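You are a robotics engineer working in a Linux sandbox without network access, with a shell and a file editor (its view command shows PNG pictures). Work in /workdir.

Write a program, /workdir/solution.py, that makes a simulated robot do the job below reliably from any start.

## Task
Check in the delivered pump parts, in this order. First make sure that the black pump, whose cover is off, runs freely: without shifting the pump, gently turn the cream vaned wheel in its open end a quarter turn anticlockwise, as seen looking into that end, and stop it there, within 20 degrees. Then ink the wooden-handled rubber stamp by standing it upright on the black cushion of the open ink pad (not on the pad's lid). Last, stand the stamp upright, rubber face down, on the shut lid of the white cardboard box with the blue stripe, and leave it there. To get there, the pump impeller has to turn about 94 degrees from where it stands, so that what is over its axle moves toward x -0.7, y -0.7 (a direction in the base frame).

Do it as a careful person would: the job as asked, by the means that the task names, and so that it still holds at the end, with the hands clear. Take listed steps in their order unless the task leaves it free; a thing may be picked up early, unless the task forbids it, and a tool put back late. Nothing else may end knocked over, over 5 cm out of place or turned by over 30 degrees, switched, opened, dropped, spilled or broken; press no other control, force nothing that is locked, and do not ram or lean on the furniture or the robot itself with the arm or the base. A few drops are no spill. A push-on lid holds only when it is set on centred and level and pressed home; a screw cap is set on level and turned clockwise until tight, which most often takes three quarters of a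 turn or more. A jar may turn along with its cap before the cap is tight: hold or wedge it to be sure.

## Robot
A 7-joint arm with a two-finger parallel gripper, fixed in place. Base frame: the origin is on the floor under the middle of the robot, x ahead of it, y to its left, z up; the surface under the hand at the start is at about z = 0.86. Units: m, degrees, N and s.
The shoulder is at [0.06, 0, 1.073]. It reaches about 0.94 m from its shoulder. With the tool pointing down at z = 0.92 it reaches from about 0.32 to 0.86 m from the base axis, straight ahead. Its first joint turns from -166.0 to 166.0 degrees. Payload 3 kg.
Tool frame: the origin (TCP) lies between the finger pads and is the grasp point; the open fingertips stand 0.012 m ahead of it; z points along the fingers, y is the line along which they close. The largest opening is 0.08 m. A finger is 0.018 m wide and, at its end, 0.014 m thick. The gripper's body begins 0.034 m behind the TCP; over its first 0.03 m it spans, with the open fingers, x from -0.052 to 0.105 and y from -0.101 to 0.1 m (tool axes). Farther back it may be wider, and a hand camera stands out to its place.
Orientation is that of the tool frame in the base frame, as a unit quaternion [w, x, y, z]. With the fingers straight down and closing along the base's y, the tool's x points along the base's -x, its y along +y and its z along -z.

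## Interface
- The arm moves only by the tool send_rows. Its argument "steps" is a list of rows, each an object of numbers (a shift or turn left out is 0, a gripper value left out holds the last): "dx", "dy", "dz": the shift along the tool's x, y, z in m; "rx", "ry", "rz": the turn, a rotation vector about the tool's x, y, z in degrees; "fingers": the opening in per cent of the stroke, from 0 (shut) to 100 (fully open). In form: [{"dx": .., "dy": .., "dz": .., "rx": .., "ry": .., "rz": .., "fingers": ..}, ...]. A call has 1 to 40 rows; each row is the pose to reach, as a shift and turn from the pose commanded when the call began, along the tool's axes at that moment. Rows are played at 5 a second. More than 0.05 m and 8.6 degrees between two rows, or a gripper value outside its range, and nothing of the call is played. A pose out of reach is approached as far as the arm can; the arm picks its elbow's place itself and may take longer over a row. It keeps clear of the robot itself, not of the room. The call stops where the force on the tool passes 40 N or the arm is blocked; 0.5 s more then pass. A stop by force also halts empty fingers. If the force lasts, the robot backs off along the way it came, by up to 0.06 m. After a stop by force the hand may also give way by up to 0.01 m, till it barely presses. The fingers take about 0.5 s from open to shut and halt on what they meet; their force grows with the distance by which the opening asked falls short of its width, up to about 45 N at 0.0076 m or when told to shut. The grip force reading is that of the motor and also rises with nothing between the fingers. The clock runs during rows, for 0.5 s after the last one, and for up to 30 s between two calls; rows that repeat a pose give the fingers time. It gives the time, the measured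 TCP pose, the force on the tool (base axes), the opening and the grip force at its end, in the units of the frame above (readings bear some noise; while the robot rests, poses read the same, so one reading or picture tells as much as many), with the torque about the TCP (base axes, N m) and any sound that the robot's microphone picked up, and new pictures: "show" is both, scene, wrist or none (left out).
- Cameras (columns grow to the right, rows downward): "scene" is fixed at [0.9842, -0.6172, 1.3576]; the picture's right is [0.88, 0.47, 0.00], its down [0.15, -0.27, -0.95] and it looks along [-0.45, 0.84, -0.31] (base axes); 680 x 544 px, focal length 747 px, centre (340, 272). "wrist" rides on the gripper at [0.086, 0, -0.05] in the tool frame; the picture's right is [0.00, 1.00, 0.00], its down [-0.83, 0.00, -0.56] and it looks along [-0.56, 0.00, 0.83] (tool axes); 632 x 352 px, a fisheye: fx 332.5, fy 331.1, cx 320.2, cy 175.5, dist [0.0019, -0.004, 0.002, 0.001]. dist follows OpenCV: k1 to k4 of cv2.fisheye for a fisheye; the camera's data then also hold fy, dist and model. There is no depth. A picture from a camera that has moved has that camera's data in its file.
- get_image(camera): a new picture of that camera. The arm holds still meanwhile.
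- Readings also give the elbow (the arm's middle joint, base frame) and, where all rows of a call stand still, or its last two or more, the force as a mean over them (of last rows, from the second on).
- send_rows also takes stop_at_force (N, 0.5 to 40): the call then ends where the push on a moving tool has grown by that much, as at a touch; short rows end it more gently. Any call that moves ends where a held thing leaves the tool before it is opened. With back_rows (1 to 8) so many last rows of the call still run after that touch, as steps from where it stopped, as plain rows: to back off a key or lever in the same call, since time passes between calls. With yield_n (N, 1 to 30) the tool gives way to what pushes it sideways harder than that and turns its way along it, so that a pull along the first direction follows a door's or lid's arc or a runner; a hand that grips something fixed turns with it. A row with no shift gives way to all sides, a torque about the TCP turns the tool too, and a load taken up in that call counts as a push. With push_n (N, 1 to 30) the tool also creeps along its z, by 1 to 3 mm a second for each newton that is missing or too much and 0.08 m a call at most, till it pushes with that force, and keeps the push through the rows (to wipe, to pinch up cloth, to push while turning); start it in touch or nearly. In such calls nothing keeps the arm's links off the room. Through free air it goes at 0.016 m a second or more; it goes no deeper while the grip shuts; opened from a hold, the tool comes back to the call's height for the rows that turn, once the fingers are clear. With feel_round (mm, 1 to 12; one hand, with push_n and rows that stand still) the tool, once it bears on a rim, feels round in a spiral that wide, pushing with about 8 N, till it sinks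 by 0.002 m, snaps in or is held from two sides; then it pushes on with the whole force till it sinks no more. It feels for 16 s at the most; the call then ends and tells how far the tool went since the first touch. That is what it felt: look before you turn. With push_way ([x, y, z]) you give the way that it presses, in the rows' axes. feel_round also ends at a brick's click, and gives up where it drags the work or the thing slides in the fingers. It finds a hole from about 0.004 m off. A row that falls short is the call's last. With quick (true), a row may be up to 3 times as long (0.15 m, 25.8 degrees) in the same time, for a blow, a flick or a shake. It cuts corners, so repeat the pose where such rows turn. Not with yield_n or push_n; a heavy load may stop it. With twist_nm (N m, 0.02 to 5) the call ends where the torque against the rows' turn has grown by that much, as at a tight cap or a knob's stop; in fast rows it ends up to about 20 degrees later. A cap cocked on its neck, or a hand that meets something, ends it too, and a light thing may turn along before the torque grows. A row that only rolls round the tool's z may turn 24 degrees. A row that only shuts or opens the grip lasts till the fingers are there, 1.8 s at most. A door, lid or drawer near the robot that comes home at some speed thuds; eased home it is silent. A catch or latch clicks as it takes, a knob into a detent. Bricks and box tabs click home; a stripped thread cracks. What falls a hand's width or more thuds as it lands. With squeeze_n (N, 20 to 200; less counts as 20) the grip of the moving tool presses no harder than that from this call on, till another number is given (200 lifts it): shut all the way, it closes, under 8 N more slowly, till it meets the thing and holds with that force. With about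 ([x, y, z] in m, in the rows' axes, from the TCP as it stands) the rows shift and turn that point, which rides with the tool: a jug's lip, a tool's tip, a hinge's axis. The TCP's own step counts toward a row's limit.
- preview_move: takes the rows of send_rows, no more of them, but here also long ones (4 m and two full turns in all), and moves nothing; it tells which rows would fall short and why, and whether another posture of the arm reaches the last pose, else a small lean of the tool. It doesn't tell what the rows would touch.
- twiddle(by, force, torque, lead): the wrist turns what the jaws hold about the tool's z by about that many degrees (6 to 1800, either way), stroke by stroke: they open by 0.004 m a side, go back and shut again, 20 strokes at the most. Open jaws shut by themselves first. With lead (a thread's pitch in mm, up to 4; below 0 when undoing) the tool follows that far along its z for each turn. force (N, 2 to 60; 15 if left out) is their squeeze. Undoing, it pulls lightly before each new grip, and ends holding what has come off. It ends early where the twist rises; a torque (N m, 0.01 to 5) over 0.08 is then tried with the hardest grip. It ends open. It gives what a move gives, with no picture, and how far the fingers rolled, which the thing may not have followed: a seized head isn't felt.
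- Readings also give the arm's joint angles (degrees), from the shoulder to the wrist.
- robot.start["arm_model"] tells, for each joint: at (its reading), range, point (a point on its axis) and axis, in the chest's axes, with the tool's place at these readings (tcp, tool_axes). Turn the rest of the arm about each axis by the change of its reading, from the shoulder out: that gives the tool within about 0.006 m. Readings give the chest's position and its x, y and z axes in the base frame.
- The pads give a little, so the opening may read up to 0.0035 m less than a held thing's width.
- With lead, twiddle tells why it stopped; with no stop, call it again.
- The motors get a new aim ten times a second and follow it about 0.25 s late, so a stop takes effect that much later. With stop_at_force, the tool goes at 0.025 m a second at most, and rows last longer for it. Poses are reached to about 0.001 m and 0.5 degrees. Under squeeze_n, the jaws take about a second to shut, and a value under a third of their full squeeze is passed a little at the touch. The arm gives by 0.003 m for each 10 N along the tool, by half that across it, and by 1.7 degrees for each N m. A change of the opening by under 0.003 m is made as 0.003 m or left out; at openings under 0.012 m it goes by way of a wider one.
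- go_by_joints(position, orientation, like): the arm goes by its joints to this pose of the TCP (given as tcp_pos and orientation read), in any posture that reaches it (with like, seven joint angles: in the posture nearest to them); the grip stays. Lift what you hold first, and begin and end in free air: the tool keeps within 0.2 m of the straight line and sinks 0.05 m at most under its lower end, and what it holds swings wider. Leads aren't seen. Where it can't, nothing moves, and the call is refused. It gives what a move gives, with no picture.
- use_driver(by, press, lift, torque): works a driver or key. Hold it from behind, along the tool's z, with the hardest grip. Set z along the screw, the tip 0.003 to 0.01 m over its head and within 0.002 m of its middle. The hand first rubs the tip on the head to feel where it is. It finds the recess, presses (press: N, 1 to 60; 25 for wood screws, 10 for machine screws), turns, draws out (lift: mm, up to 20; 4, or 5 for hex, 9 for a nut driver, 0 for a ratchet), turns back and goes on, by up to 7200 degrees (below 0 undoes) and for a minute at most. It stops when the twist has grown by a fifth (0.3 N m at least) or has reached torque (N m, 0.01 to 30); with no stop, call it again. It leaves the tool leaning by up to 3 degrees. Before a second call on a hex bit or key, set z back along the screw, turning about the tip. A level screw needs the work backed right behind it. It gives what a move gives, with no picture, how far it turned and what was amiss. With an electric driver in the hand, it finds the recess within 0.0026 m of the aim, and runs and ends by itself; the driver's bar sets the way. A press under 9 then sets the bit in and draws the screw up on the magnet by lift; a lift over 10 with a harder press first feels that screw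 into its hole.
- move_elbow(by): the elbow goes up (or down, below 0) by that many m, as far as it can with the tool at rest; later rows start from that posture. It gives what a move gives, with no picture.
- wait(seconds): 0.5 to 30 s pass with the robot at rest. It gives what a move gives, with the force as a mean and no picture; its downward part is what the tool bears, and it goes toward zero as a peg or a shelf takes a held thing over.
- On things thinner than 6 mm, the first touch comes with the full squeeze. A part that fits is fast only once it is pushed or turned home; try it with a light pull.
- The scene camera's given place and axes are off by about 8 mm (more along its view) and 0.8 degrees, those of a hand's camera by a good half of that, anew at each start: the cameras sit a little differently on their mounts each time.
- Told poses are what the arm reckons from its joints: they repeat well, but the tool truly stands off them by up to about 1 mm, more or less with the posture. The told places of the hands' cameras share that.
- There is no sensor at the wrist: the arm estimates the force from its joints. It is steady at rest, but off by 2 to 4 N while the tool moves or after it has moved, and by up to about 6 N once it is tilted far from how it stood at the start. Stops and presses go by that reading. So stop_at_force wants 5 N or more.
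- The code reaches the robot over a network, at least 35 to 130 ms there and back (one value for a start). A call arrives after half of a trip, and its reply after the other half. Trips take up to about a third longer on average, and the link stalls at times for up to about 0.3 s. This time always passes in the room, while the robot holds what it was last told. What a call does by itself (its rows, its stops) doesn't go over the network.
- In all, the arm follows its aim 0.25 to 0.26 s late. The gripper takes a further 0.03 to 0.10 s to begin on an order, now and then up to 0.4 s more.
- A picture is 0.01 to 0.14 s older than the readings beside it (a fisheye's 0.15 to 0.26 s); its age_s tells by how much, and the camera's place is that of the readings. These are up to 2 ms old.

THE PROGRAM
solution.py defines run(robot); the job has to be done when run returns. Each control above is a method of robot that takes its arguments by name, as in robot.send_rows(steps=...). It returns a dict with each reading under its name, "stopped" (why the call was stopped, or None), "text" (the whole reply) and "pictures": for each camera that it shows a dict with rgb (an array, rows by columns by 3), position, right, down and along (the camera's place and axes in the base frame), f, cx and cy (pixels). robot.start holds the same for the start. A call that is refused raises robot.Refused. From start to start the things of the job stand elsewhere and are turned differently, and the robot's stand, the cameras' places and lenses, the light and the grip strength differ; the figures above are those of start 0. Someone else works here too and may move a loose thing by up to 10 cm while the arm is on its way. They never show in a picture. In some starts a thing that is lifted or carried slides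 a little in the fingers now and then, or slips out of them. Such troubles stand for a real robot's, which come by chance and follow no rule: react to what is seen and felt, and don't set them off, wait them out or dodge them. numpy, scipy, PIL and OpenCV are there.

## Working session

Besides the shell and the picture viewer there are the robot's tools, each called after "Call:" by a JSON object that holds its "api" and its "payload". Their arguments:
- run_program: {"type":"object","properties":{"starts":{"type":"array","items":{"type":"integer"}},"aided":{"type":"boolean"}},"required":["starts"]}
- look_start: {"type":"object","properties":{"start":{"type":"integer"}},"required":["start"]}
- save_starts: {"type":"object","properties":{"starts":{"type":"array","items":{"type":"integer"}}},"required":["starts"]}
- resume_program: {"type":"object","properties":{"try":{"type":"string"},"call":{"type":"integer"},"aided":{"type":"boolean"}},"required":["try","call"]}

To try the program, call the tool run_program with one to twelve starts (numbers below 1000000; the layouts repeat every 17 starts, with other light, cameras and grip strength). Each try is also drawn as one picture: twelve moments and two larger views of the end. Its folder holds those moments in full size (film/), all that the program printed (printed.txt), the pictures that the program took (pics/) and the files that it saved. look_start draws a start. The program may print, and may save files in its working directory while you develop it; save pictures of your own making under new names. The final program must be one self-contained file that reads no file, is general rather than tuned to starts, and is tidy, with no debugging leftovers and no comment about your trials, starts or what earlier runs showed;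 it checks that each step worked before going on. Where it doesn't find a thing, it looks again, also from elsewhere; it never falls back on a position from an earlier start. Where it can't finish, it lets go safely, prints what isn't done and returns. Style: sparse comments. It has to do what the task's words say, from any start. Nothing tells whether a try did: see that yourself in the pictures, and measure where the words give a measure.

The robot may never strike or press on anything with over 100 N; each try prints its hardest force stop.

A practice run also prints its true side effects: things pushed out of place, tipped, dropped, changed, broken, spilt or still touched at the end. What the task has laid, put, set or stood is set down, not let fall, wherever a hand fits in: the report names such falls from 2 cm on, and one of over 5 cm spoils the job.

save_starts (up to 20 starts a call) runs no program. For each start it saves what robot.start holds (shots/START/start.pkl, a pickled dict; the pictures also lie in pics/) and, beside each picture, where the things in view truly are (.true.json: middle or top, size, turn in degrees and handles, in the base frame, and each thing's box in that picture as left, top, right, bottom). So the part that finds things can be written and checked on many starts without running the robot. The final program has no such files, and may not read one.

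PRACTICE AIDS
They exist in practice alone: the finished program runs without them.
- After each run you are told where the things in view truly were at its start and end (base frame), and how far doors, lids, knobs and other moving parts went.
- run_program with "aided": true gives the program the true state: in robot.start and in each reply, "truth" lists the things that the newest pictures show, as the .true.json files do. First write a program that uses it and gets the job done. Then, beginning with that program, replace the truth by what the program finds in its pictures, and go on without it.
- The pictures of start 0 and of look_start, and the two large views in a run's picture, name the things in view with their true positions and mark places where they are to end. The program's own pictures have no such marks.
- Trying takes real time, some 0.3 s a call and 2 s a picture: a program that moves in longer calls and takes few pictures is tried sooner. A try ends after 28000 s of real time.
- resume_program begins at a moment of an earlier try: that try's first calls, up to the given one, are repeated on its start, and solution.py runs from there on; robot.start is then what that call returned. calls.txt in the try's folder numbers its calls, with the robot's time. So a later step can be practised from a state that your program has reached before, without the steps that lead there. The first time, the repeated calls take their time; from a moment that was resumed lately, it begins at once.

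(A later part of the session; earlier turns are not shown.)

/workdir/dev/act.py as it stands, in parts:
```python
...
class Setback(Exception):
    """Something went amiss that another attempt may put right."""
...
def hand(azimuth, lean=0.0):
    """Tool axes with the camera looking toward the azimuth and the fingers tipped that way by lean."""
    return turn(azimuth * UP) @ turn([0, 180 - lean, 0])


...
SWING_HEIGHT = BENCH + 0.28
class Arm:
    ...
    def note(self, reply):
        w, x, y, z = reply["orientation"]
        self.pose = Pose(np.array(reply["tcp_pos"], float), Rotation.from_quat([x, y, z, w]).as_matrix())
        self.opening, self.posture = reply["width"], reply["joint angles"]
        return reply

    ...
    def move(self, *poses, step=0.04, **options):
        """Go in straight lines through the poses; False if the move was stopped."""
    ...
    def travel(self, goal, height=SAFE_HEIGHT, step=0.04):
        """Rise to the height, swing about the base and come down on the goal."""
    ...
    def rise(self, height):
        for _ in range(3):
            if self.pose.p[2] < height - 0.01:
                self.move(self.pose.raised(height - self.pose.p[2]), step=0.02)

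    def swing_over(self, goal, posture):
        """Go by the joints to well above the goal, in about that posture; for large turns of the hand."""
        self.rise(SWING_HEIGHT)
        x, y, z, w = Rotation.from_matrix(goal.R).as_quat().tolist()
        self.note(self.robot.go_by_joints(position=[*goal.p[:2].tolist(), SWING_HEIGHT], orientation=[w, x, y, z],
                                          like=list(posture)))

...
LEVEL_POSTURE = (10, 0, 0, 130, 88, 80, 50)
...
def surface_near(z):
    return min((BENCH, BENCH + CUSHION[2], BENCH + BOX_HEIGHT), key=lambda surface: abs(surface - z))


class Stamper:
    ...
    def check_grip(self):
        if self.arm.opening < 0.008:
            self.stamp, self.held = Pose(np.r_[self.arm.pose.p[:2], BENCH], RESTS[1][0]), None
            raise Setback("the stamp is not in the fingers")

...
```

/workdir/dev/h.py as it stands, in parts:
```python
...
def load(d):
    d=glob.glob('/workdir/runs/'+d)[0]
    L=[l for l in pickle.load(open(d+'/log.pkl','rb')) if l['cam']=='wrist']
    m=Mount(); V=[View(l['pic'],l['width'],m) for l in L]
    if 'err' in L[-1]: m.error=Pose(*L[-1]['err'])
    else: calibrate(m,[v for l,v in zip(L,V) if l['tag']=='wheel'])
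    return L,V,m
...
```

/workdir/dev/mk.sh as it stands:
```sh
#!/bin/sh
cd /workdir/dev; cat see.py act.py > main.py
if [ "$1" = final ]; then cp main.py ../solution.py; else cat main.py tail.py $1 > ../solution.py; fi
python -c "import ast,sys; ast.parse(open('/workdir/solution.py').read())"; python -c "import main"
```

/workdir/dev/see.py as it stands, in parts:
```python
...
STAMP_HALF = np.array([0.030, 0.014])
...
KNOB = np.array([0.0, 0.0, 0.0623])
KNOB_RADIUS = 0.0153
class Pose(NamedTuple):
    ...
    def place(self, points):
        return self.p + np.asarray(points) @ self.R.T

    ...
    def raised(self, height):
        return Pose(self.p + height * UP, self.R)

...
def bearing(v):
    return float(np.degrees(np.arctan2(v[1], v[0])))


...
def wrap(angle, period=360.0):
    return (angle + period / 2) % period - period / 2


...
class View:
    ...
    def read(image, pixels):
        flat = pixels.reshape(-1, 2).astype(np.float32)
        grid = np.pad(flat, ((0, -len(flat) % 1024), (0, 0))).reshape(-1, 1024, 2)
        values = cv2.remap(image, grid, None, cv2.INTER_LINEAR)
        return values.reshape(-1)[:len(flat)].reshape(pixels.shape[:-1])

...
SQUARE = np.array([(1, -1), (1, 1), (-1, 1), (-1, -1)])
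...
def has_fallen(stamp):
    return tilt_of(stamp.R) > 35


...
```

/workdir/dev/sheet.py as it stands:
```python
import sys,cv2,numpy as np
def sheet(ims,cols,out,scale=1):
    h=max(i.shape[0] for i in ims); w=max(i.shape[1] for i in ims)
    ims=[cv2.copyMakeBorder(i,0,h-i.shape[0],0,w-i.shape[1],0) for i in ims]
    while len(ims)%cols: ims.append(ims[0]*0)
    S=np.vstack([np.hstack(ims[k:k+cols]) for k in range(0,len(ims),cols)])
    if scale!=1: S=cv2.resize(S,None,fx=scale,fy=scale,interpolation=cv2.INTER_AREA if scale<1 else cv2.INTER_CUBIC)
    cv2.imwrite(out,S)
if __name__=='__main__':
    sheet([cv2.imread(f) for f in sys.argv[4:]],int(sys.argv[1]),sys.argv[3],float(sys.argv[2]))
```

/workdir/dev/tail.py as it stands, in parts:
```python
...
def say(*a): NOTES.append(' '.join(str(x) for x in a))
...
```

```bash
cd /workdir/dev && cat act.py
```

```text
# ---------------------------------------------------------------- the arm

class Setback(Exception):
    """Something went amiss that another attempt may put right."""


class Stuck(Exception):
    """The job cannot go on."""


def hand(azimuth, lean=0.0):
    """Tool axes with the camera looking toward the azimuth and the fingers tipped that way by lean."""
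    return turn(azimuth * UP) @ turn([0, 180 - lean, 0])


def camera_at(point, azimuth, lean=0.0):
    R = hand(azimuth, lean)
    return Pose(point - R @ CAMERA.p, R)


def easy_azimuth(point):
    """About the middle of the wrist's range over that point."""
    return bearing(point) + 20


def vantage(point, swing=0.0, height=0.25, slant=0.5):
    """A pose from which the camera sees the point; with no slant, from straight above."""
    azimuth = easy_azimuth(point) + swing
    return camera_at(point + height * (UP - slant * heading(azimuth)), azimuth, 45 * (slant - 0.5))


def station(radius, azimuth, z, swing, lean):
    return Pose(radius * heading(azimuth) + z * UP, hand(azimuth + swing, lean))


STATIONS = [station(0.45, 35, 1.27, 0, 3), station(0.48, 35, 1.18, 60, 12), station(0.45, 60, 1.27, 0, 3),
            station(0.45, 10, 1.27, 0, 3), station(0.55, 35, 1.20, -30, 0), station(0.36, 45, 1.22, 0, -8),
            station(0.58, 30, 1.25, 90, -22), station(0.58, 55, 1.25, 90, -22), station(0.45, 95, 1.27, 0, 3),
            station(0.45, -30, 1.27, 0, 3)]
SAFE_HEIGHT = BENCH + 0.17
SWING_HEIGHT = BENCH + 0.28


class Arm:
    def __init__(self, robot):
        self.robot, self.mount = robot, Mount()
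        self.note(robot.start)

    def note(self, reply):
        w, x, y, z = reply["orientation"]
        self.pose = Pose(np.array(reply["tcp_pos"], float), Rotation.from_quat([x, y, z, w]).as_matrix())
        self.opening, self.posture = reply["width"], reply["joint angles"]
        return reply

    def row(self, pose):
        step = self.pose.inverse().times(pose)
        values = *step.p, *Rotation.from_matrix(step.R).as_rotvec(degrees=True)
        return dict(zip(("dx", "dy", "dz", "rx", "ry", "rz"), map(float, values)))

    def move(self, *poses, step=0.04, **options):
        """Go in straight lines through the poses; False if the move was stopped."""
        path = [self.pose]
        for pose in poses:
            last = path[-1]
            count = int(max(np.linalg.norm(pose.p - last.p) / step, angle_between(last, pose) / 7.5)) + 1
            path += [last.toward(pose, k / count) for k in range(1, count + 1)]
        for k in range(1, len(path), 40):
            if self.note(self.robot.send_rows(steps=[self.row(pose) for pose in path[k:k + 40]], **options))["stopped"]:
                return False
        return True

    def travel(self, goal, height=SAFE_HEIGHT, step=0.04):
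        """Rise to the height, swing about the base and come down on the goal."""
        ends = [pose.raised(max(height - pose.p[2], 0)) for pose in (self.pose, goal)]
        azimuths = [bearing(pose.p) for pose in ends]
        first, last = (level(0, 0, 0, -azimuth).times(pose) for azimuth, pose in zip(azimuths, ends))
        arc = [level(0, 0, 0, np.interp(share, (0, 1), azimuths)).times(first.toward(last, share))
               for share in np.linspace(0, 1, 2 + int(np.ptp(azimuths) / 15))]
        return self.move(*arc, goal, step=step)

    def rise(self, height):
        for _ in range(3):
            if self.pose.p[2] < height - 0.01:
                self.move(self.pose.raised(height - self.pose.p[2]), step=0.02)

    def swing_over(self, goal, posture):
        """Go by the joints to well above the goal, in about that posture; for large turns of the hand."""
        self.rise(SWING_HEIGHT)
        x, y, z, w = Rotation.from_matrix(goal.R).as_quat().tolist()
        self.note(self.robot.go_by_joints(position=[*goal.p[:2].tolist(), SWING_HEIGHT], orientation=[w, x, y, z],
                                          like=list(posture)))

    def creep(self, *poses, step=0.004):
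        """Go gently through the poses; False if something keeps resisting."""
        for _ in range(3):
            if self.move(*poses, step=step, stop_at_force=8):
                return True
            poses = poses[np.argmin([np.linalg.norm(pose.p - self.pose.p) for pose in poses]):]
        return False

    def grip(self, opening):
        self.note(self.robot.send_rows(steps=[{"fingers": 100 * opening / FULL_OPENING}] * 3))

    def look(self, pose=None):
        if pose is not None:
            self.travel(pose)
        self.note(self.robot.wait(seconds=0.6))
        return View(self.robot.get_image(camera="wrist")["pictures"]["wrist"], self.opening, self.mount)

    def search(self, name, spot, confirm, hint=None, stations=STATIONS):
        """Check the hint, then each sighting from one station after another, till one is confirmed."""
        sightings = (sighting for pose in stations for sighting in spot(self.look(pose)))
        for sighting in chain([] if hint is None else [hint], sightings):
            found = confirm(sighting)
            if found is not None:
                return found
        raise Stuck(f"the {name} is nowhere to be seen")


# ---------------------------------------------------------------- turning the impeller

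QUARTER_TURN = 92.0
FINGER_CORNER = np.array([-0.009, 0.054, 0.012])
FINGER_THICKNESS = 0.014
PUSH_RADIUS = 0.022
PUSH_DEPTH = 0.0028
VANE_RANGE = (87.0, 152.0)  # where a fingertip can push a vane between the studs of the cover


def measure_wheel(arm, wheel):
    """The wheel's exact pose from four near views, which also calibrate the camera; None if it is no wheel."""
    def look(place, swing, lean):
        return arm.look(camera_at(wheel.place(place), bearing(-wheel.R[:, 2]) + swing, lean))

    if abs(wrap(bearing(-wheel.R[:, 2]) - easy_azimuth(wheel.p))) > 110:
        return None
    views = [look([0, 0.18, 0.22], 0, 18)]
    calibrate(arm.mount, views)
    near = [seen for seen in spot_wheels(views[0]) if np.linalg.norm(seen.p - wheel.p) < 0.08]
    wheel = fit_wheel(views, near[0], 0.02, (8, 4, 2)) if near else None
    if wheel is None:
        return None
    views += [look([0.06, 0.10, 0.14], 23, 22), look([-0.06, 0.10, 0.14], -23, 22), look([0, 0.09, 0.14], 0, 25)]
    wheel = fit_wheel(views[1:], wheel, 0.01, (12, 6, 3, 2)) if calibrate(arm.mount, views) else None
    return None if wheel is None or vane_phase(views[-1], wheel) is None else wheel


class Impeller:
    """Turns the wheel with the outer corner of the open left finger, one vane at a time."""

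    def __init__(self, arm):
        self.arm, self.wheel, self.phase = arm, None, None
        self.turned = 0.0
        self.pushed = 0.0  # since the vanes were last read; kept well under their pitch

    def finger_at(self, right, up):
        R = hand(bearing(-self.wheel.R[:, 2]), 6)
        return Pose(self.wheel.place([right, up, PUSH_DEPTH]) - R @ FINGER_CORNER, R)

    def follow(self):
        """Check that the pump is in its place, read the vanes and add up how far they truly went."""
        for _ in range(2):
            view = self.arm.look()
            wheel = fit_wheel([view], self.wheel, 0.002, (6, 3))
            phase = wheel and vane_phase(view, wheel)
            if phase is not None and np.linalg.norm(wheel.p - self.wheel.p) < 0.003:
                if self.phase is not None:
                    self.turned += self.pushed / 2 + wrap(phase - self.phase - self.pushed / 2, VANE_PITCH)
                self.phase, self.pushed = phase, 0.0
                return
        raise Setback("the wheel is not where it was")

    def stroke(self):
        vane = VANE_RANGE[0] + (self.phase - VANE_RANGE[0]) % VANE_PITCH
        end = min(vane + QUARTER_TURN - self.turned, VANE_RANGE[1])
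        up = PUSH_RADIUS * np.sin(np.radians(vane))
        gap = up / np.tan(np.radians([vane, vane - VANE_PITCH]))
        right = min(gap.mean() - FINGER_THICKNESS / 2, gap[0] + 0.006)
        if not self.arm.creep(self.finger_at(right, 0.036), self.finger_at(right, up)):
            raise Setback("the finger does not get between the vanes")
        for start, stop in pairwise(np.linspace(vane, end, 2 + int((end - vane) / 38))):
            corners = ring(PUSH_RADIUS, 0.0, np.linspace(start, stop, 9) - 2.5)
            self.pushed = stop - start
            if not self.arm.creep(*(self.finger_at(*corner[:2]) for corner in corners)):
                raise Setback("the wheel resists")
            self.follow()
        self.arm.creep(self.finger_at(corners[-1, 0], 0.036))
        self.follow()

    def push_round(self):
        self.wheel = self.arm.search("pump's wheel", spot_wheels, lambda wheel: measure_wheel(self.arm, wheel),
                                     self.wheel, STATIONS[1:] + STATIONS[:1])
        self.arm.move(self.finger_at(0, 0.075), step=0.02)
        self.follow()
        self.arm.creep(self.finger_at(0, 0.04))
        self.follow()
        for _ in range(4):
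            if self.turned < QUARTER_TURN - 8:
                self.stroke()

    def turn(self):
        for _ in range(4):
            try:
                self.push_round()
            except Setback as setback:
                print(f"Trying again: {setback}.")
            self.arm.creep(self.arm.pose.raised(0.02))
            self.arm.move(self.arm.pose.raised(0.06), step=0.02)
            if self.turned >= QUARTER_TURN - 8:
                break
        if not 75 < self.turned < 108:
            raise Stuck(f"the wheel has turned by {self.turned:.0f} degrees")
        print(f"The wheel runs freely and has turned by {self.turned:.0f} degrees.")


# ---------------------------------------------------------------- handling the stamp

CARRY_HEIGHT = BENCH + BOX_HEIGHT + 0.02
HANDLE_OPENING = 0.056
KNOB_OPENING = 0.044
# Fingers, body and camera about the grasp point: radius, direction from the azimuth, lowest height.
HAND_PARTS = [(0.04, 90, -0.012), (0.04, -90, -0.012), (0.085, 90, 0.028), (0.085, -90, 0.028), (0.085, 180, 0.02)]
LEVEL_POSTURE = (10, 0, 0, 130, 88, 80, 50)


@dataclass(eq=False)
class Stand:
    """A thing to stand the stamp on: how it is found, its half size, and the middle and half size of its top."""
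    name: str
    spot: Callable
    patches: list
    outline: np.ndarray
    top: np.ndarray
    half: np.ndarray

    def bears(self, pose, stamp):
        corners = pose.local(stamp.place(np.column_stack([SQUARE * STAMP_HALF, np.zeros(4)]))) - self.top
        return (tilt_of(stamp.R) < 12 and abs(corners[:, 2].mean()) < 0.007
                and np.all(np.abs(corners[:, :2]) < self.half + 0.002))

    def is_at(self, pose, view, stamp):
        middle = pose.p + self.top[2] * UP
        _, seen = match_print(view, view.clear_of(stamp), self.patches, middle, 0.18, 0.004,
                              pose.yaw + np.arange(0, 360, 10))[0]
        return np.linalg.norm(seen.p - middle) < 0.009 and abs(wrap(seen.yaw - pose.yaw)) < 15


PAD = Stand("ink pad", spot_pads, PAD_PRINT, PAD_HALF, CUSHION, CUSHION_HALF)
BOX = Stand("box", spot_boxes, BOX_PRINT, BOX_HALF, np.zeros(3), BOX_HALF)


def surface_near(z):
    return min((BENCH, BENCH + CUSHION[2], BENCH + BOX_HEIGHT), key=lambda surface: abs(surface - z))


class Stamper:
    def __init__(self, arm):
        self.arm = arm
        self.stamp = None  # its pose when last seen or set down
        self.held = None  # its pose in the tool frame while it is gripped
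        self.pick_posture = None
        self.places = {}

    def stamp_now(self):
        return self.stamp if self.held is None else self.arm.pose.times(self.held)

    def measure_stamp(self, rough):
        middle = rough.place(STAMP_MIDDLE)
        sights = [(70, 0.28, 0.0), (70, 0.22, 0.45)] if has_fallen(rough) else [(-25, 0.22), (35, 0.22)]
        first = self.arm.look(vantage(middle, *sights[0]))
        for stamp in spot_stamps(first, middle)[:2]:
            second = self.arm.look(vantage(stamp.place(STAMP_MIDDLE), *sights[1]))
            guesses = [stamp] + spot_stamps(second, stamp.place(STAMP_MIDDLE))[:1]
            score, stamp = max((fit_stamp([first, second], guess, FREE) for guess in guesses), key=merit)
            if score > 0.82:
                return stamp
        return None

    def find_stamp(self):
        self.stamp = self.arm.search("stamp", spot_stamps, self.measure_stamp, self.stamp)

    def find(self, stand):
        def spot(view):
            return stand.spot(view, self.stamp_now())

        def confirm(rough):
            return next((pose for swing in (0, 50) for pose in spot(self.arm.look(vantage(rough.p, swing)))), None)

        self.places[stand] = self.arm.search(stand.name, spot, confirm, self.places.get(stand))
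        return self.places[stand]

    def grip_azimuth(self, point, best, leeway):
        """The azimuth nearest to the best one that keeps the hand off the pad and the box."""
        azimuths = best + np.arange(-leeway, leeway + 1, 5)
        cost = np.abs(azimuths - best)
        for (stand, place), (radius, side, height) in product(self.places.items(), HAND_PARTS):
            if place.place(stand.top)[2] > point[2] + height:
                parts = place.local(point + ring(radius, 0.0, azimuths + side))[:, :2]
                cost = cost + 5000 * np.maximum(0.02 - (np.abs(parts) - stand.outline).max(axis=1), 0)
        return azimuths[cost.argmin()]

    def swing(self, stand, stamp):
        """The least turn of the wrist that squares the stamp with the stand."""
        place = self.places[stand]
        return wrap(place.yaw - bearing(place.p) - stamp.yaw + bearing(stamp.p), 180)

    def recheck_stamp(self):
        """Refine the stamp's pose from where the hand is; tells how far off it was."""
        score, stamp = fit_stamp([self.arm.look()], self.stamp, SLIDING)
        if score < 0.8:
            raise Setback("the stamp is not where it was")
        shift, self.stamp = np.linalg.norm(stamp.p - self.stamp.p), stamp
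        return shift

    def pick_up(self, stand):
        x, y, z = self.stamp.p
        if tilt_of(self.stamp.R) < 6:
            self.stamp = level(x, y, surface_near(z), self.stamp.yaw)
        best = easy_azimuth(self.stamp.p) - self.swing(stand, self.stamp) / 2
        self.take(UNDER_KNOB, hand(self.grip_azimuth(self.stamp.place(UNDER_KNOB), best, 50)), HANDLE_OPENING)

    def take(self, point, R, opening):
        self.arm.travel(Pose(self.stamp.place(point), R).raised(0.06))
        self.arm.grip(opening)
        self.recheck_stamp()
        grasp = Pose(self.stamp.place(point), R)
        self.arm.creep(grasp.raised(0.05), grasp, step=0.005)
        if np.linalg.norm(self.arm.pose.p - grasp.p) > 0.005:
            raise Setback("something is in the way of the hand")
        if not has_fallen(self.stamp) and self.recheck_stamp() > 0.004:
            raise Setback("the stamp has shifted")
        self.arm.grip(0)
        self.held, self.pick_posture = self.arm.pose.inverse().times(self.stamp), self.arm.posture
        self.check_grip()

    def check_grip(self):
        if self.arm.opening < 0.008:
            self.stamp, self.held = Pose(np.r_[self.arm.pose.p[:2], BENCH], RESTS[1][0]), None
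            raise Setback("the stamp is not in the fingers")

    def see_held(self):
        """Look at how the stamp sits in the fingers; gives the picture."""
        view = self.arm.look()
        self.check_grip()
        x, y, z = self.arm.pose.R.T
        motions = [np.r_[0.002 * x, 0, 0, 0], np.r_[0.003 * z, 0, 0, 0], np.r_[0, 0, 0, 6 * y], np.r_[0, 0, 0, 6 * z]]
        score, stamp = fit_stamp([view], self.stamp_now(), motions, self.held.local(np.zeros(3)))
        if score > 0.75:
            self.held = self.arm.pose.inverse().times(stamp)
        return view

    def hand_over(self, stand):
        """The tool's pose that stands the held stamp square in the middle of the stand."""
        place, stamp = self.places[stand], self.stamp_now()
        yaw = stamp.yaw - bearing(stamp.p) + bearing(place.p) + self.swing(stand, stamp)
        return level(*place.place(stand.top), yaw).times(self.held.inverse())

    def carry_over(self, goal):
        self.arm.travel(goal.raised(0.025), CARRY_HEIGHT + self.arm.pose.p[2] - self.stamp_now().p[2], step=0.02)

    def line_up(self, stand):
        """Bring the stamp just over the stand, following the stand if it is not where it was."""
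        confirmed = False
        for _ in range(5):
            place = self.places[stand]
            self.carry_over(self.hand_over(stand))
            view = self.see_held()
            if confirmed or stand.is_at(place, view, self.stamp_now()):
                return
            found = self.find(stand)
            self.check_grip()
            confirmed = np.linalg.norm(found.p - place.p) < 0.005 and angle_between(found, place) < 5
        raise Stuck(f"the stamp cannot be lined up with the {stand.name}")

    def lower(self, goal, slack=0.006):
        """Go down till the stamp bears on something; False if it meets nothing at about the goal."""
        self.arm.move(goal.raised(0.025), goal.raised(slack + 0.004), step=0.005, stop_at_force=8)
        self.check_grip()
        for _ in range(3):
            if self.arm.move(goal.raised(-0.01), step=0.002, stop_at_force=6):
                return False
            self.check_grip()
            if self.arm.pose.p[2] < goal.p[2] + slack:
                return True
        return False

    def release(self):
        self.stamp, self.held = self.stamp_now(), None
        self.arm.grip(HANDLE_OPENING)

    def withdraw(self):
        self.arm.move(Pose(self.arm.pose.place([0, 0, -0.07]), self.arm.pose.R), step=0.015)
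        self.arm.grip(FULL_OPENING)

    def set_down(self, stand):
        for _ in range(3):
            self.line_up(stand)
            if self.lower(self.hand_over(stand)):
                self.release()
                return
            self.find(stand)
            self.check_grip()
        raise Stuck(f"the {stand.name} does not take the stamp's weight")

    def stand_up(self, stand):
        """Take the fallen stamp by its knob and set it on the stand with the hand almost level."""
        knob, top = self.stamp.place(KNOB), self.places[stand].place(stand.top)
        knob[2] = surface_near(knob[2] - KNOB_RADIUS) + KNOB_RADIUS + 0.001
        middle = easy_azimuth(knob) + 30
        along = middle + np.clip(wrap(bearing(-self.stamp.R[:, 2]) - middle), -150, 150)
        # The wrist gets the hand level only when it points across the arm.
        goal = Pose(top + KNOB, hand(bearing(top) - 115, max(10 - tilt_of(self.stamp.R), -80)))
        self.arm.travel(Pose(knob, hand(middle)).raised(0.15))
        self.take(self.stamp.local(knob), hand(self.grip_azimuth(knob, along, 35), 10), KNOB_OPENING)
        self.arm.rise(SWING_HEIGHT)
        self.check_grip()
        self.arm.swing_over(goal, LEVEL_POSTURE)
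        self.check_grip()
        self.arm.move(goal.raised(0.08), step=0.02)
        self.check_grip()
        if not self.lower(goal, 0.012):
            raise Setback(f"the stamp does not get down on the {stand.name}")
        self.release()

    def put_back(self):
        """Set a held stamp down as it was taken."""
        if self.held is not None and self.arm.opening > 0.008:
            goal = self.stamp.times(self.held.inverse())
            self.arm.swing_over(goal, self.pick_posture)
            self.arm.move(goal.raised(0.06), step=0.02)
            self.arm.creep(goal.raised(0.01))
            self.arm.move(goal.raised(-0.01), step=0.002, stop_at_force=6)
        if self.held is not None:
            self.release()

    def bring_to(self, stand):
        fallen = has_fallen(self.stamp)
        try:
            if fallen:
                self.stand_up(stand)
            else:
                self.pick_up(stand)
                self.set_down(stand)
        except Setback as setback:
            print(f"Trying again: {setback}.")
            self.put_back()
        self.withdraw()
        if fallen:
            self.arm.swing_over(STATIONS[0], self.arm.robot.start["joint angles"])

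    def stand_on(self, stand):
        if not self.places:
            self.find(BOX)
        for attempts_left in range(7, -1, -1):
            self.find_stamp()
            if stand.bears(self.find(stand), self.stamp):
                print(f"The stamp stands on the {stand.name}.")
                return
            if attempts_left:
                self.bring_to(stand)
        raise Stuck(f"the stamp does not come to stand on the {stand.name}")

    def let_go(self):
        self.put_back()
        self.arm.rise(SAFE_HEIGHT + 0.05)


def run(robot):
    arm = Arm(robot)
    stamper = Stamper(arm)
    steps = {"turning the pump's wheel": lambda: Impeller(arm).turn(),
             "inking the stamp": lambda: stamper.stand_on(PAD),
             "standing the stamp on the box": lambda: stamper.stand_on(BOX)}
    for done, step in enumerate(steps.values()):
        try:
            step()
        except (Stuck, robot.Refused) as trouble:
            stamper.let_go()
            print(f"Stopped because {trouble}. Not done: {', '.join(list(steps)[done:])}.")
            return
```

```bash
cd /workdir/dev && cat tail.py; echo ------; cat drop.py; echo ------; cat h.py; ls /workdir /workdir/runs 2>/dev/null | head -100
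```

```text
# ================= DEV ONLY =================
import pickle, time as _t
np.set_printoptions(precision=1, suppress=True, linewidth=200)
LOG=[]; NOTES=[]
def say(*a): NOTES.append(' '.join(str(x) for x in a))
_note=Arm.note
def note(self,reply):
    self.rep=reply
    r=_note(self,reply)
    if reply.get('stopped'): say('  t',reply['time_s'],'STOP',reply['stopped'][:60],self.pose.p*1e3,reply['force'],reply['width'])
    return r
Arm.note=note
import inspect
def look(self,pose=None):
    if pose is not None: self.travel(pose)
    self.note(self.robot.wait(seconds=0.6))
    r=self.robot.get_image(camera='wrist'); tag=inspect.stack()[1].function
    LOG.append(dict(pic=r['pictures']['wrist'],p=self.pose.p,R=self.pose.R,tag=tag,cam='wrist',truth=r.get('truth') or [],width=self.opening,q=self.rep['joint angles'],t=self.rep['time_s'],err=tuple(self.mount.error)))
    say('look',len(LOG)-1,tag,'t',self.rep['time_s'],self.pose.p*1e3,'w',self.opening,'q',np.round(self.rep['joint angles']).astype(int), '' if pose is None else 'miss %.1f'%(1e3*np.linalg.norm(pose.p-self.pose.p)))
    for t in LOG[-1]['truth']:
        if t['name']=='rubber stamp' and tag in('see_held','recheck_stamp','measure_stamp'): say('     true',t['centre'],t['tilt'],t['yaw'],t['foot_top_z'])
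    return View(r['pictures']['wrist'],self.opening,self.mount)
Arm.look=look
_fs=fit_stamp
def fit_stamp(views,stamp,motions,*a):
    sc,s=_fs(views,stamp,motions,*a)
    f=inspect.stack(0)
    if 'spot_stamps' not in [x.function for x in f[:3]]: say('     fit %.2f'%sc,s.place([0,0,0.039])*1e3,'tilt %.1f yaw %.0f foot %.1f'%(tilt_of(s.R),s.yaw,s.p[2]*1e3))
    return sc,s
_fe=fit_edges
def fit_edges(*a,**k):
    x,sh=_fe(*a,**k); say('     ',inspect.stack(0)[1].function,np.round(x,4).tolist(),np.round(sh,2).tolist()); return x,sh
_mp=match_print
def match_print(*a):
    r=_mp(*a)
    if inspect.stack(0)[1].function in ('fit_box','is_at'): say('      print %.2f'%r[0][0],r[0][1].p*1e3,round(r[0][1].yaw))
    return r
_fo=Impeller.follow
def follow(self):
    _fo(self); say('   turned',self.turned,self.phase,[t['now'] for t in LOG[-1]['truth'] if t['name']=='pump impeller'])
Impeller.follow=follow
_run=run
def run(robot):
    try: _run(robot)
    finally:
        pickle.dump(LOG,open('log.pkl','wb')); open('notes.txt','w').write('\n'.join(NOTES)+'\n')
------

# ---- dev: skip the wheel, drop the stamp on the way
def _turn(self):
    calibrate(self.arm.mount,[self.arm.look(STATIONS[1])])
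Impeller.turn=_turn
_co=Stamper.carry_over; DROPS=[]
def carry_over(self,goal):
    rng=np.random.default_rng(int(1e4*self.places[BOX].p[0]+1e4*self.stamp.p[1]))
    to='box' if goal.p[2]>0.95 else 'pad'
    if to in DROPS: return _co(self,goal)
    DROPS.append(to)
    mid=self.arm.pose.toward(goal,rng.uniform(0.15,0.7)); mid.p[2]=0.935+0.048
    a=rng.uniform(0,360); mid=Pose(mid.p,turn(22*heading(a))@mid.R)
    self.arm.move(self.arm.pose.raised(0.07),mid,step=0.02)
    self.arm.grip(0.06); self.arm.move(self.arm.pose.raised(0.05)); self.arm.grip(0); say('DROPPED',mid.p)
Stamper.carry_over=carry_over
_sw=Arm.swing_over
def swing_to(self,goal,k):
    _sw(self,goal,k); say('swing',self.pose.p*1e3,np.round(self.rep['joint angles']),self.rep['time_s'],self.opening)
Arm.swing_over=swing_to
_rel=Stamper.release
def release(self):
    self.arm.look(); say('release',self.arm.pose.p*1e3,np.round(self.arm.rep['joint angles']),[(t['centre'],t['tilt']) for t in LOG[-1]['truth'] if t['name']=='rubber stamp']); _rel(self)
Stamper.release=release
------
import pickle,glob,json,time,sys
from main import *
import main
from sheet import sheet
np.set_printoptions(precision=2,suppress=True,linewidth=200)
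def T(l,n,k=None):
    r=[t for t in l['truth'] if t['name']==n and (k is None or k in t)]
    return r[0] if r else None
def load(d):
    d=glob.glob('/workdir/runs/'+d)[0]
    L=[l for l in pickle.load(open(d+'/log.pkl','rb')) if l['cam']=='wrist']
    m=Mount(); V=[View(l['pic'],l['width'],m) for l in L]
    if 'err' in L[-1]: m.error=Pose(*L[-1]['err'])
    else: calibrate(m,[v for l,v in zip(L,V) if l['tag']=='wheel'])
    return L,V,m
def crop(l,px,size=380,k=0.7,col=(0,0,255),c=None,r=None):
    px=np.asarray(px).reshape(-1,2)
    if c is None: c=(px.min(0)+px.max(0))/2
    if r is None: r=max(np.ptp(px,axis=0).max()*k,20)
    s=size/(2*r); M=np.array([[s,0,size/2-c[0]*s],[0,s,size/2-c[1]*s]])
    im=cv2.warpAffine(np.ascontiguousarray(l['pic']['rgb'][:,:,::-1]),M,(size,size),flags=cv2.INTER_CUBIC)
    for p in px: cv2.circle(im,tuple(np.round(M@[*p,1]).astype(int).tolist()),1,col,-1)
    return im
def full(l,px=()):
    im=np.ascontiguousarray(l['pic']['rgb'][:,:,::-1]).copy()
    for p in px: cv2.circle(im,tuple(np.round(p).astype(int).tolist()),1,(0,0,255),-1)
    return im
def tpad(l):
    t=T(l,'ink pad','top')
    if t is None: return None
    R=turn(t['yaw']*UP); c=np.array(t['top'])
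    return Pose(np.r_[(c-R@CUSHION)[:2],BENCH],R)
def tbox(l):
    t=T(l,'taper plug box lid')
    return t and level(*t['centre'][:2],0.915,bearing(t['axis']))
def tstamp(l):
    t=T(l,'rubber stamp')
    return t and level(*t['centre'][:2],t['centre'][2]-0.039,t['yaw'])
def err(a,b):
    if a is None: return 'None'
    if b is None: return 'found(no truth)'
    return '%s %.1f'%(np.round(b.local(a.p)*1e3,1),wrap(a.yaw-b.yaw))
def padpts(p,z=0.0):
    a=np.linspace(-1,1,20)
    P=np.vstack([np.c_[a,a*0+1],np.c_[a,a*0-1],np.c_[a*0+1,a],np.c_[a*0-1,a]])*PAD_HALF
    return p.place(np.c_[P,np.full(len(P),z)])
def stamp_pts(v,s):
    out=[]
    for o,_ in stamp_outlines(v,s):
        h=cv2.convexHull(o.astype(np.float32))[:,0]
        for a,b in zip(h,np.roll(h,1,0)): out+=list(np.linspace(a,b,max(2,int(np.linalg.norm(a-b)/3))))
    return np.array(out)
OLD=['003_start14']+['004_start%d'%k for k in (0,2,3,4,5,6)]
/workdir:
dev
pics
runs
shots
solution.py
start0
tab.py
v

/workdir/runs:
002_start1
003_start14
004_start0
004_start2
004_start3
004_start4
004_start5
004_start6
005_start6
007_start6
008_start0
008_start2
008_start6
009_start6
010_start0
010_start6
011_start10
011_start11
011_start12
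011_start7
011_start8
011_start9
012_start13
012_start15
012_start16
012_start18
012_start20
012_start21
012_start22
012_start31
013_start0
013_start1
013_start7
014_start0
015_start0
016_start0
016_start3
016_start7
016_start9
017_start15
017_start5
017_start7
017_start9
```

```bash
cd /workdir/dev && python - <<'E'
import pickle
s=pickle.load(open('/workdir/shots/0/start.pkl','rb'))
m=s['arm_model']
print(type(m), m.keys() if hasattr(m,'keys') else '')
for j in (m['joints'] if 'joints' in m else []): print(j['at'],j['range'])
E
grep -n "" ../runs/017_start5/notes.txt | sed -n 1,200p | grep -n -i -A14 "DROPPED" | cut -c1-170 | head -60
```

```text
<class 'dict'> dict_keys(['at', 'range', 'point', 'axis', 'slides', 'tcp', 'tool_axes'])
24:24:DROPPED [0.5 0.2 1. ]
25-25:look 10 see_held t 62.5 [ 508.4  221.3 1032.3] w 0.0 q [ 15 -12  10 144  28  33 -42] 
26-26:     true [0.384, 0.218, 0.875] 90 72.0 [0.859, 0.891]
27-27:look 11 measure_stamp t 70.3 [ 487.9  242.6 1060.6] w 0.0799 q [ 17  -5  20 126 -21  67 -64] miss 0.6
28-28:     true [0.384, 0.218, 0.875] 90 72.0 [0.859, 0.891]
29-29:look 12 <genexpr> t 75.4 [ 367.2  257.  1268.8] w 0.0799 q [ 13 -32  19 119  11  88  -6] miss 2.2
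30-30:look 13 measure_stamp t 81.8 [ 358.1  265.3 1081.6] w 0.0799 q [ 28 -23  21 140 -14  70 -66] miss 1.4
31-31:     true [0.384, 0.218, 0.875] 90 72.0 [0.859, 0.891]
32-32:look 14 measure_stamp t 85.3 [ 396.8  202.6 1046.4] w 0.0799 q [ 28 -26   4 149   0  57 -88] miss 0.7
33-33:     true [0.384, 0.218, 0.875] 90 72.0 [0.859, 0.891]
34-34:     fit 0.88 [385.8 216.6 876.5] tilt 86.9 yaw -108 foot 874.3
35-35:     fit 0.88 [385.6 216.6 876.3] tilt 86.9 yaw -109 foot 874.1
36-36:look 15 <genexpr> t 91.3 [ 516.3  150.  1059.7] w 0.0799 q [ 11 -11   7 132   1  58 -21] miss 0.8
37-37:      fit_pad [0.5473, 0.1746, -49.6325] [1.0]
38-38:look 16 recheck_stamp t 101.1 [363.1 224.  935.7] w 0.044 q [  0 -23  43 163  14  30  49] 
```

```bash
cd /workdir/dev && python - <<'E'
import pickle
s=pickle.load(open('/workdir/shots/0/start.pkl','rb'))
m=s['arm_model']
print(m['at'],m['range'])
E
sed -n 38,52p ../runs/017_start5/notes.txt | cut -c1-170; sed -n 55,80p ../runs/017_start5/calls.txt | cut -c1-200
```

```text
[43.97, -25.64, 0.98, 138.94, 0.45, 66.72, 44.6] [[-164.0, 164.0], [-99.0, 99.0], [-164.0, 164.0], [6.0, 174.0], [-164.0, 164.0], [-33.0, 179.0], [-209.0, 119.0]]
look 16 recheck_stamp t 101.1 [363.1 224.  935.7] w 0.044 q [  0 -23  43 163  14  30  49] 
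     true [0.384, 0.218, 0.875] 90 72.0 [0.859, 0.891]
     fit 0.95 [383.4 217.3 876.5] tilt 86.9 yaw -108 foot 874.3
  t 107.7 STOP stopped in row 8: the held thing left the tool; the commande [ 362.   224.5 1009.6] [0.9, -1.2, -0.4] 0.0
swing [ 368.1  258.2 1139.8] [ 19. -32.  18. 139.  10.  69.  -4.] 114.7 0.0797
look 17 measure_stamp t 119.2 [ 333.8  242.9 1059.8] w 0.0797 q [ 33 -28  17 147 -14  68 -64] miss 0.4
     true [0.703, 0.215, 0.016] 89 -93.0 [-0.001, 0.032]
look 18 <genexpr> t 124.0 [ 369.3  257.7 1270.6] w 0.0797 q [ 18 -30  16 118   8  88  -3] miss 1.0
look 19 measure_stamp t 129.9 [ 764.7  234.3 1125.4] w 0.0797 q [ 21  55  10  26 -25 105 -62] miss 138.5
     true [0.703, 0.215, 0.016] 89 -93.0 [-0.001, 0.032]
look 20 <genexpr> t 135.4 [ 393.2  275.1 1180. ] w 0.0797 q [ 24 -28  10 132  16  71 -67] miss 0.2
look 21 <genexpr> t 138.9 [ 224.8  389.3 1270.1] w 0.0797 q [ 22 -32  32 115  17  89  -9] miss 0.5
look 22 measure_stamp t 146.1 [ 767.3  297.5 1111.1] w 0.0797 q [ 18  57  18  26 -16  98   8] miss 187.7
     true [0.703, 0.215, 0.016] 89 -93.0 [-0.001, 0.032]
look 23 <genexpr> t 151.7 [ 443.9   77.6 1270.6] w 0.0797 q [ -8 -32  14 120   8  88  -6] miss 1.1
55 91.4 s get_image
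56 94.4 s send_rows
57 98.5 s send_rows
58 99.9 s send_rows
59 101.1 s wait
60 101.1 s get_image
61 104.5 s send_rows
62 105.8 s send_rows
63 107.7 s send_rows
64 109.7 s send_rows
65 111.2 s send_rows
66 112.8 s send_rows
67 114.7 s go_by_joints
68 118.0 s send_rows
69 119.2 s wait
70 119.3 s get_image
71 122.8 s send_rows
72 124.0 s wait
73 124.0 s get_image
74 128.8 s send_rows
75 129.9 s wait
76 130.0 s get_image
77 134.3 s send_rows
78 135.4 s wait
79 135.5 s get_image
80 137.7 s send_rows
```

```bash
cd /workdir/dev && cp act.py act_v1.py && cp see.py see_v1.py && python - <<'E'
s=open('act.py').read()
def rep(a,b):
    global s
    assert s.count(a)==1,(a,s.count(a))
    s=s.replace(a,b)
rep('''        self.rise(SWING_HEIGHT)
        x, y, z, w = Rotation.from_matrix(goal.R).as_quat().tolist()
        self.note(self.robot.go_by_joints(position=[*goal.p[:2].tolist(), SWING_HEIGHT], orientation=[w, x, y, z],
                                          like=list(posture)))
''','''        self.rise(SWING_HEIGHT)
        above = goal.raised(SWING_HEIGHT - goal.p[2])
        x, y, z, w = Rotation.from_matrix(goal.R).as_quat().tolist()
        try:
            self.note(self.robot.go_by_joints(position=above.p.tolist(), orientation=[w, x, y, z], like=list(posture)))
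        except self.robot.Refused:
            self.travel(above)
''')
rep('''            if score > 0.82:
                return stamp
''','''            if score > 0.83 and is_supported(stamp):
                return stamp
''')
rep('''class Stamper:
''','''def is_supported(stamp):
    corners = stamp.place(np.column_stack([SQUARE * STAMP_HALF, np.zeros(4)]))
    lowest = min(corners[:, 2].min(), stamp.place(KNOB)[2] - KNOB_RADIUS)
    return abs(lowest - surface_near(lowest)) < 0.01


class Stamper:
''')
rep('''        if score < 0.8:
            raise Setback("the stamp is not where it was")
''','''        if score < (0.6 if has_fallen(stamp) else 0.8):
            raise Setback("the stamp is not where it was")
''')
rep('''        if np.linalg.norm(self.arm.pose.p - grasp.p) > 0.005:
''','''        if np.linalg.norm(self.arm.pose.p - grasp.p) > 0.008:
''')
rep('''        along = middle + np.clip(wrap(bearing(-self.stamp.R[:, 2]) - middle), -150, 150)
''','''        along = middle + np.clip(wrap(bearing(-self.stamp.R[:, 2]) - middle), -140, 140)
''')
rep('''        self.arm.rise(SWING_HEIGHT)
        self.check_grip()
        self.arm.swing_over(goal, LEVEL_POSTURE)
''','''        self.arm.rise(SWING_HEIGHT)
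        self.check_grip()
        self.arm.move(Pose(self.arm.pose.p, hand(middle)))
        self.arm.swing_over(goal, LEVEL_POSTURE)
''')
open('act.py','w').write(s)
d=open('drop.py').read()
if '_gr=' not in d:
    d+='''
_gr=Arm.grip
def grip(self,o):
    _gr(self,o); say('   grip',o,self.opening,self.pose.p*1e3)
Arm.grip=grip
'''
    open('drop.py','w').write(d)
E
./mk.sh drop.py
```

```text
(no output)
```

Call:
{"api": "run_program", "payload": {"starts": [7,9,5,15], "aided": true}}

```text
start 7: the program ran to its end; ended at 290 s after 172 calls; force stops 0; side effects: none; picture: runs/018_start7/film.png
truly, at the start (base frame, m): pump impeller middle [0.173, 0.62, 0.918], turned to -3.9 degrees (shut 0.0, open 360.0); rubber stamp middle [0.52, 0.333, 0.899], turned -180.0 degrees; ink pad top [0.368, 0.288, 0.874], turned -115.0 degrees; taper plug box lid middle [0.496, 0.558, 0.914], turned to -0.0 degrees (shut 0.0, open 150.0); ink pad middle [0.401, 0.272, 0.868], turned -115.0 degrees; pump head middle [0.664, 0.282, 0.886], turned -45.0 degrees
truly, at the end (base frame, m): pump impeller middle [0.173, 0.62, 0.918], turned to -3.9 degrees (shut 0.0, open 360.0); rubber stamp middle [0.477, 0.563, 0.954], turned -157.0 degrees; ink pad top [0.365, 0.286, 0.874], turned -117.0 degrees; taper plug box lid middle [0.496, 0.558, 0.914], turned to -0.0 degrees (shut 0.0, open 150.0); cap screw box lid middle [0.444, 0.637, 0.915], turned to -0.0 degrees (shut 0.0, open 150.0); taper plug box middle [0.494, 0.557, 0.887], turned -46.0 degrees; lock washer box lid middle [0.392, 0.603, 0.903], turned to -0.0 degrees (shut 0.0, open 150.0); cap screw box middle [0.443, 0.635, 0.887], turned -48.0 degrees; lock washer box middle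 [0.394, 0.604, 0.881], turned -55.0 degrees; clamp arm middle [0.634, 0.602, 0.894], turned to -0.0 degrees (shut 0.0, open 90.0); rusty cup brush middle [0.498, 0.708, 0.898], turned -154.0 degrees; stripping disc middle [0.566, 0.676, 0.905], turned -45.0 degrees; clamp lever middle [0.629, 0.6, 0.869], turned to -0.0 degrees (shut 0.0, open 40.0); old file handle middle [0.618, 0.653, 0.878], turned -44.0 degrees; small wing nut middle [0.209, 0.622, 0.954], turned 45.0 degrees; toggle clamp middle [0.675, 0.631, 0.882], turned -56.0 degrees
truly, parts that move: pump impeller turns from 0 (shut) to 360 (open) degrees: -3.9 at the start, -3.9 to -3.9 on the way, -3.9 at the end; taper plug box lid turns from 0 (shut) to 150 (open) degrees: -0 at the start, -0 to -0 on the way, -0 at the end; lock washer box lid turns from 0 (shut) to 150 (open) degrees: -0 at the start, -0 to -0 on the way, -0 at the end; cap screw box lid turns from 0 (shut) to 150 (open) degrees: -0 at the start, -0 to -0 on the way, -0 at the end; clamp arm turns from 0 (shut) to 90 (open) degrees: -0 at the start, -0 to -0 on the way, -0 at the end; clamp lever turns from 0 (shut) to 40 (open) degrees: -0 at the start, -0 to -0 on the way, -0 at the end; button slides from 0 (shut) to 2 (open) mm: -0 at the start, -0 to -0 on the way, -0 at the end
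Trying again: the stamp is not in the fingers.
The stamp stands on the ink pad.
Trying again: the stamp is not in the fingers.
The stamp stands on the box.

start 9: the program ran to its end; ended at 450 s after 246 calls; force stops 0; side effects: none; picture: runs/018_start9/film.png
truly, at the start (base frame, m): pump impeller middle [0.208, 0.584, 0.918], turned to -3.9 degrees (shut 0.0, open 360.0); rubber stamp middle [0.478, 0.406, 0.899], turned 157.0 degrees; ink pad top [0.517, 0.174, 0.874], turned -109.0 degrees; taper plug box lid middle [0.531, 0.523, 0.914], turned to -0.0 degrees (shut 0.0, open 150.0); small wing nut middle [0.245, 0.587, 0.954], turned 45.0 degrees; small wing nut middle [0.199, 0.541, 0.945], turned 45.0 degrees; small wing nut middle [0.251, 0.593, 0.89], turned 45.0 degrees; small wing nut middle [0.206, 0.548, 0.881], turned 45.0 degrees; water pump middle [0.151, 0.641, 0.912], turned 45.0 degrees; lock washer box lid middle [0.427, 0.567, 0.903], turned to -0.0 degrees (shut 0.0, open 150.0); lock washer box middle [0.429, 0.569, 0.881], turned -55.0 degrees; cap screw box lid middle [0.479, 0.601, 0.915], turned to -0.0 degrees (shut 0.0, open 150.0); cap screw box middle [0.477, 0.6, 0.887], turned -48.0 degrees; taper plug box middle [0.529, 0.521, 0.887], turned -46.0 degrees; screw bag middle [0.448, 0.755, 0.871], turned -45.0 degrees; pump cord middle [0.377, 0.796, 0.88]
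truly, at the end (base frame, m): pump impeller middle [0.208, 0.584, 0.918], turned to -3.9 degrees (shut 0.0, open 360.0); rubber stamp middle [0.519, 0.519, 0.954], turned 19.0 degrees; ink pad top [0.516, 0.172, 0.874], turned -109.0 degrees; taper plug box lid middle [0.531, 0.523, 0.914], turned to -0.0 degrees (shut 0.0, open 150.0); cap screw box lid middle [0.479, 0.601, 0.915], turned to -0.0 degrees (shut 0.0, open 150.0); taper plug box middle [0.529, 0.521, 0.887], turned -46.0 degrees; lock washer box lid middle [0.427, 0.567, 0.903], turned to -0.0 degrees (shut 0.0, open 150.0); cap screw box middle [0.477, 0.6, 0.887], turned -48.0 degrees; lock washer box middle [0.429, 0.569, 0.881], turned -55.0 degrees; clamp arm middle [0.669, 0.567, 0.894], turned to -0.0 degrees (shut 0.0, open 90.0); rusty cup brush middle [0.534, 0.674, 0.898], turned -155.0 degrees; stripping disc middle [0.601, 0.641, 0.905], turned -46.0 degrees; clamp lever middle [0.664, 0.565, 0.869], turned to -0.0 degrees (shut 0.0, open 40.0); old file handle middle [0.653, 0.618, 0.878], turned -44.0 degrees; small wing nut middle [0.245, 0.587, 0.954], turned 45.0 degrees; toggle clamp middle [0.71, 0.596, 0.882], turned -55.0 degrees
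truly, parts that move: pump impeller turns from 0 (shut) to 360 (open) degrees: -3.9 at the start, -3.9 to -3.9 on the way, -3.9 at the end; taper plug box lid turns from 0 (shut) to 150 (open) degrees: -0 at the start, -0 to -0 on the way, -0 at the end; lock washer box lid turns from 0 (shut) to 150 (open) degrees: -0 at the start, -0 to -0 on the way, -0 at the end; cap screw box lid turns from 0 (shut) to 150 (open) degrees: -0 at the start, -0 to -0 on the way, -0 at the end; clamp arm turns from 0 (shut) to 90 (open) degrees: -0 at the start, -0 to -0 on the way, -0 at the end; clamp lever turns from 0 (shut) to 40 (open) degrees: -0 at the start, -0 to -0 on the way, -0 at the end; parts scale tare button slides from 0 (shut) to 2 (open) mm: -0 at the start, -0 to -0 on the way, -0 at the end; button slides from 0 (shut) to 2 (open) mm: -0 at the start, -0 to -0 on the way, -0 at the end
Trying again: the stamp is not in the fingers.
Trying again: the stamp is not in the fingers.
Trying again: the stamp is not in the fingers.
The stamp stands on the ink pad.
Trying again: the stamp is not in the fingers.
The stamp stands on the box.

start 5: the program ran to its end; ended at 407 s after 229 calls; force stops 0; side effects: stamp tipped; stamp was dropped, not set down; picture: runs/018_start5/film.png
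truly, at the start (base frame, m): pump impeller middle [0.279, 0.584, 0.918], turned to -3.9 degrees (shut 0.0, open 360.0); rubber stamp middle [0.499, 0.287, 0.899], turned -151.0 degrees; ink pad top [0.52, 0.152, 0.874], turned -49.0 degrees; taper plug box lid middle [0.602, 0.522, 0.914], turned to -0.0 degrees (shut 0.0, open 150.0); ink pad middle [0.547, 0.175, 0.868], turned -49.0 degrees; pump head middle [0.77, 0.246, 0.886], turned -45.0 degrees
truly, at the end (base frame, m): pump impeller middle [0.279, 0.584, 0.918], turned to -3.9 degrees (shut 0.0, open 360.0); rubber stamp middle [0.673, 0.31, 0.876], turned -115.0 degrees; ink pad top [0.52, 0.152, 0.874], turned -49.0 degrees; taper plug box lid middle [0.602, 0.522, 0.914], turned to -0.0 degrees (shut 0.0, open 150.0); button middle [0.923, 0.146, 0.884], slid to -0.0 (shut 0.0, open 0.002); wood moisture meter middle [0.937, 0.159, 0.872], turned -45.0 degrees; pump head middle [0.77, 0.246, 0.886], turned -45.0 degrees; parts scale tare button middle [1.063, -0.018, 0.879], slid to -0.0 (shut 0.0, open 0.002); parts scale middle [1.085, 0.081, 0.869], turned -45.0 degrees; ink pad middle [0.547, 0.175, 0.868], turned -49.0 degrees; sanding block middle [1.036, 0.279, 0.875], turned 35.0 degrees
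truly, parts that move: pump impeller turns from 0 (shut) to 360 (open) degrees: -3.9 at the start, -3.9 to -3.9 on the way, -3.9 at the end; taper plug box lid turns from 0 (shut) to 150 (open) degrees: -0 at the start, -0 to -0 on the way, -0 at the end; lock washer box lid turns from 0 (shut) to 150 (open) degrees: -0 at the start, -0 to -0 on the way, -0 at the end; cap screw box lid turns from 0 (shut) to 150 (open) degrees: -0 at the start, -0 to -0 on the way, -0 at the end; clamp arm turns from 0 (shut) to 90 (open) degrees: -0 at the start, -0 to -0 on the way, -0 at the end; clamp lever turns from 0 (shut) to 40 (open) degrees: -0 at the start, -0 to -0 on the way, -0 at the end; button slides from 0 (shut) to 2 (open) mm: -0 at the start, -0 to -0 on the way, -0 at the end; parts scale tare button slides from 0 (shut) to 2 (open) mm: -0 at the start, -0 to -0 on the way, -0 at the end
Trying again: the stamp is not in the fingers.
Trying again: the stamp is not in the fingers.
Trying again: the stamp is not where it was.
The stamp stands on the ink pad.
Trying again: the stamp is not in the fingers.
Stopped because the stamp is nowhere to be seen. Not done: standing the stamp on the box.

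start 15: the program ran to its end; ended at 191 s after 124 calls; force stops 0; side effects: stamp tipped; stamp was dropped, not set down; picture: runs/018_start15/film.png
truly, at the start (base frame, m): pump impeller middle [0.173, 0.62, 0.918], turned to -3.9 degrees (shut 0.0, open 360.0); rubber stamp middle [0.419, 0.399, 0.899], turned 105.0 degrees; ink pad top [0.358, 0.242, 0.874], turned -126.0 degrees; taper plug box lid middle [0.496, 0.558, 0.914], turned to -0.0 degrees (shut 0.0, open 150.0); small wing nut middle [0.164, 0.577, 0.945], turned 45.0 degrees; small wing nut middle [0.209, 0.622, 0.954], turned 45.0 degrees; water pump middle [0.116, 0.676, 0.912], turned 45.0 degrees; small wing nut middle [0.171, 0.583, 0.881], turned 45.0 degrees; small wing nut middle [0.216, 0.628, 0.89], turned 45.0 degrees
truly, at the end (base frame, m): pump impeller middle [0.173, 0.62, 0.918], turned to -3.9 degrees (shut 0.0, open 360.0); rubber stamp middle [0.401, 0.514, 0.876], turned -19.0 degrees; ink pad top [0.358, 0.242, 0.874], turned -126.0 degrees; taper plug box lid middle [0.496, 0.558, 0.914], turned to -0.0 degrees (shut 0.0, open 150.0); button middle [0.817, 0.181, 0.884], slid to -0.0 (shut 0.0, open 0.002); wood moisture meter middle [0.831, 0.194, 0.872], turned -45.0 degrees; pump head middle [0.664, 0.282, 0.886], turned -45.0 degrees; parts scale middle [0.979, 0.117, 0.869], turned -45.0 degrees; sanding block middle [0.93, 0.315, 0.875], turned 35.0 degrees; parts scale tare button middle [0.957, 0.017, 0.879], slid to -0.0 (shut 0.0, open 0.002); nut middle [1.006, 0.369, 0.864], turned -25.0 degrees; oiling brush middle [1.082, 0.24, 0.868], turned -43.0 degrees; wire brush middle [1.128, 0.074, 0.88], turned 47.0 degrees
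truly, parts that move: pump impeller turns from 0 (shut) to 360 (open) degrees: -3.9 at the start, -3.9 to -3.9 on the way, -3.9 at the end; taper plug box lid turns from 0 (shut) to 150 (open) degrees: -0 at the start, -0 to -0 on the way, -0 at the end; lock washer box lid turns from 0 (shut) to 150 (open) degrees: -0 at the start, -0 to -0 on the way, -0 at the end; cap screw box lid turns from 0 (shut) to 150 (open) degrees: -0 at the start, -0 to -0 on the way, -0 at the end; clamp arm turns from 0 (shut) to 90 (open) degrees: -0 at the start, -0 to -0 on the way, -0 at the end; clamp lever turns from 0 (shut) to 40 (open) degrees: -0 at the start, -0 to -0 on the way, -0 at the end; button slides from 0 (shut) to 2 (open) mm: -0 at the start, -0 to -0 on the way, -0 at the end; parts scale tare button slides from 0 (shut) to 2 (open) mm: -0 at the start, -0 to -0 on the way, -0 at the end
Trying again: the stamp is not in the fingers.
Stopped because the stamp is nowhere to be seen. Not done: inking the stamp, standing the stamp on the box.
```

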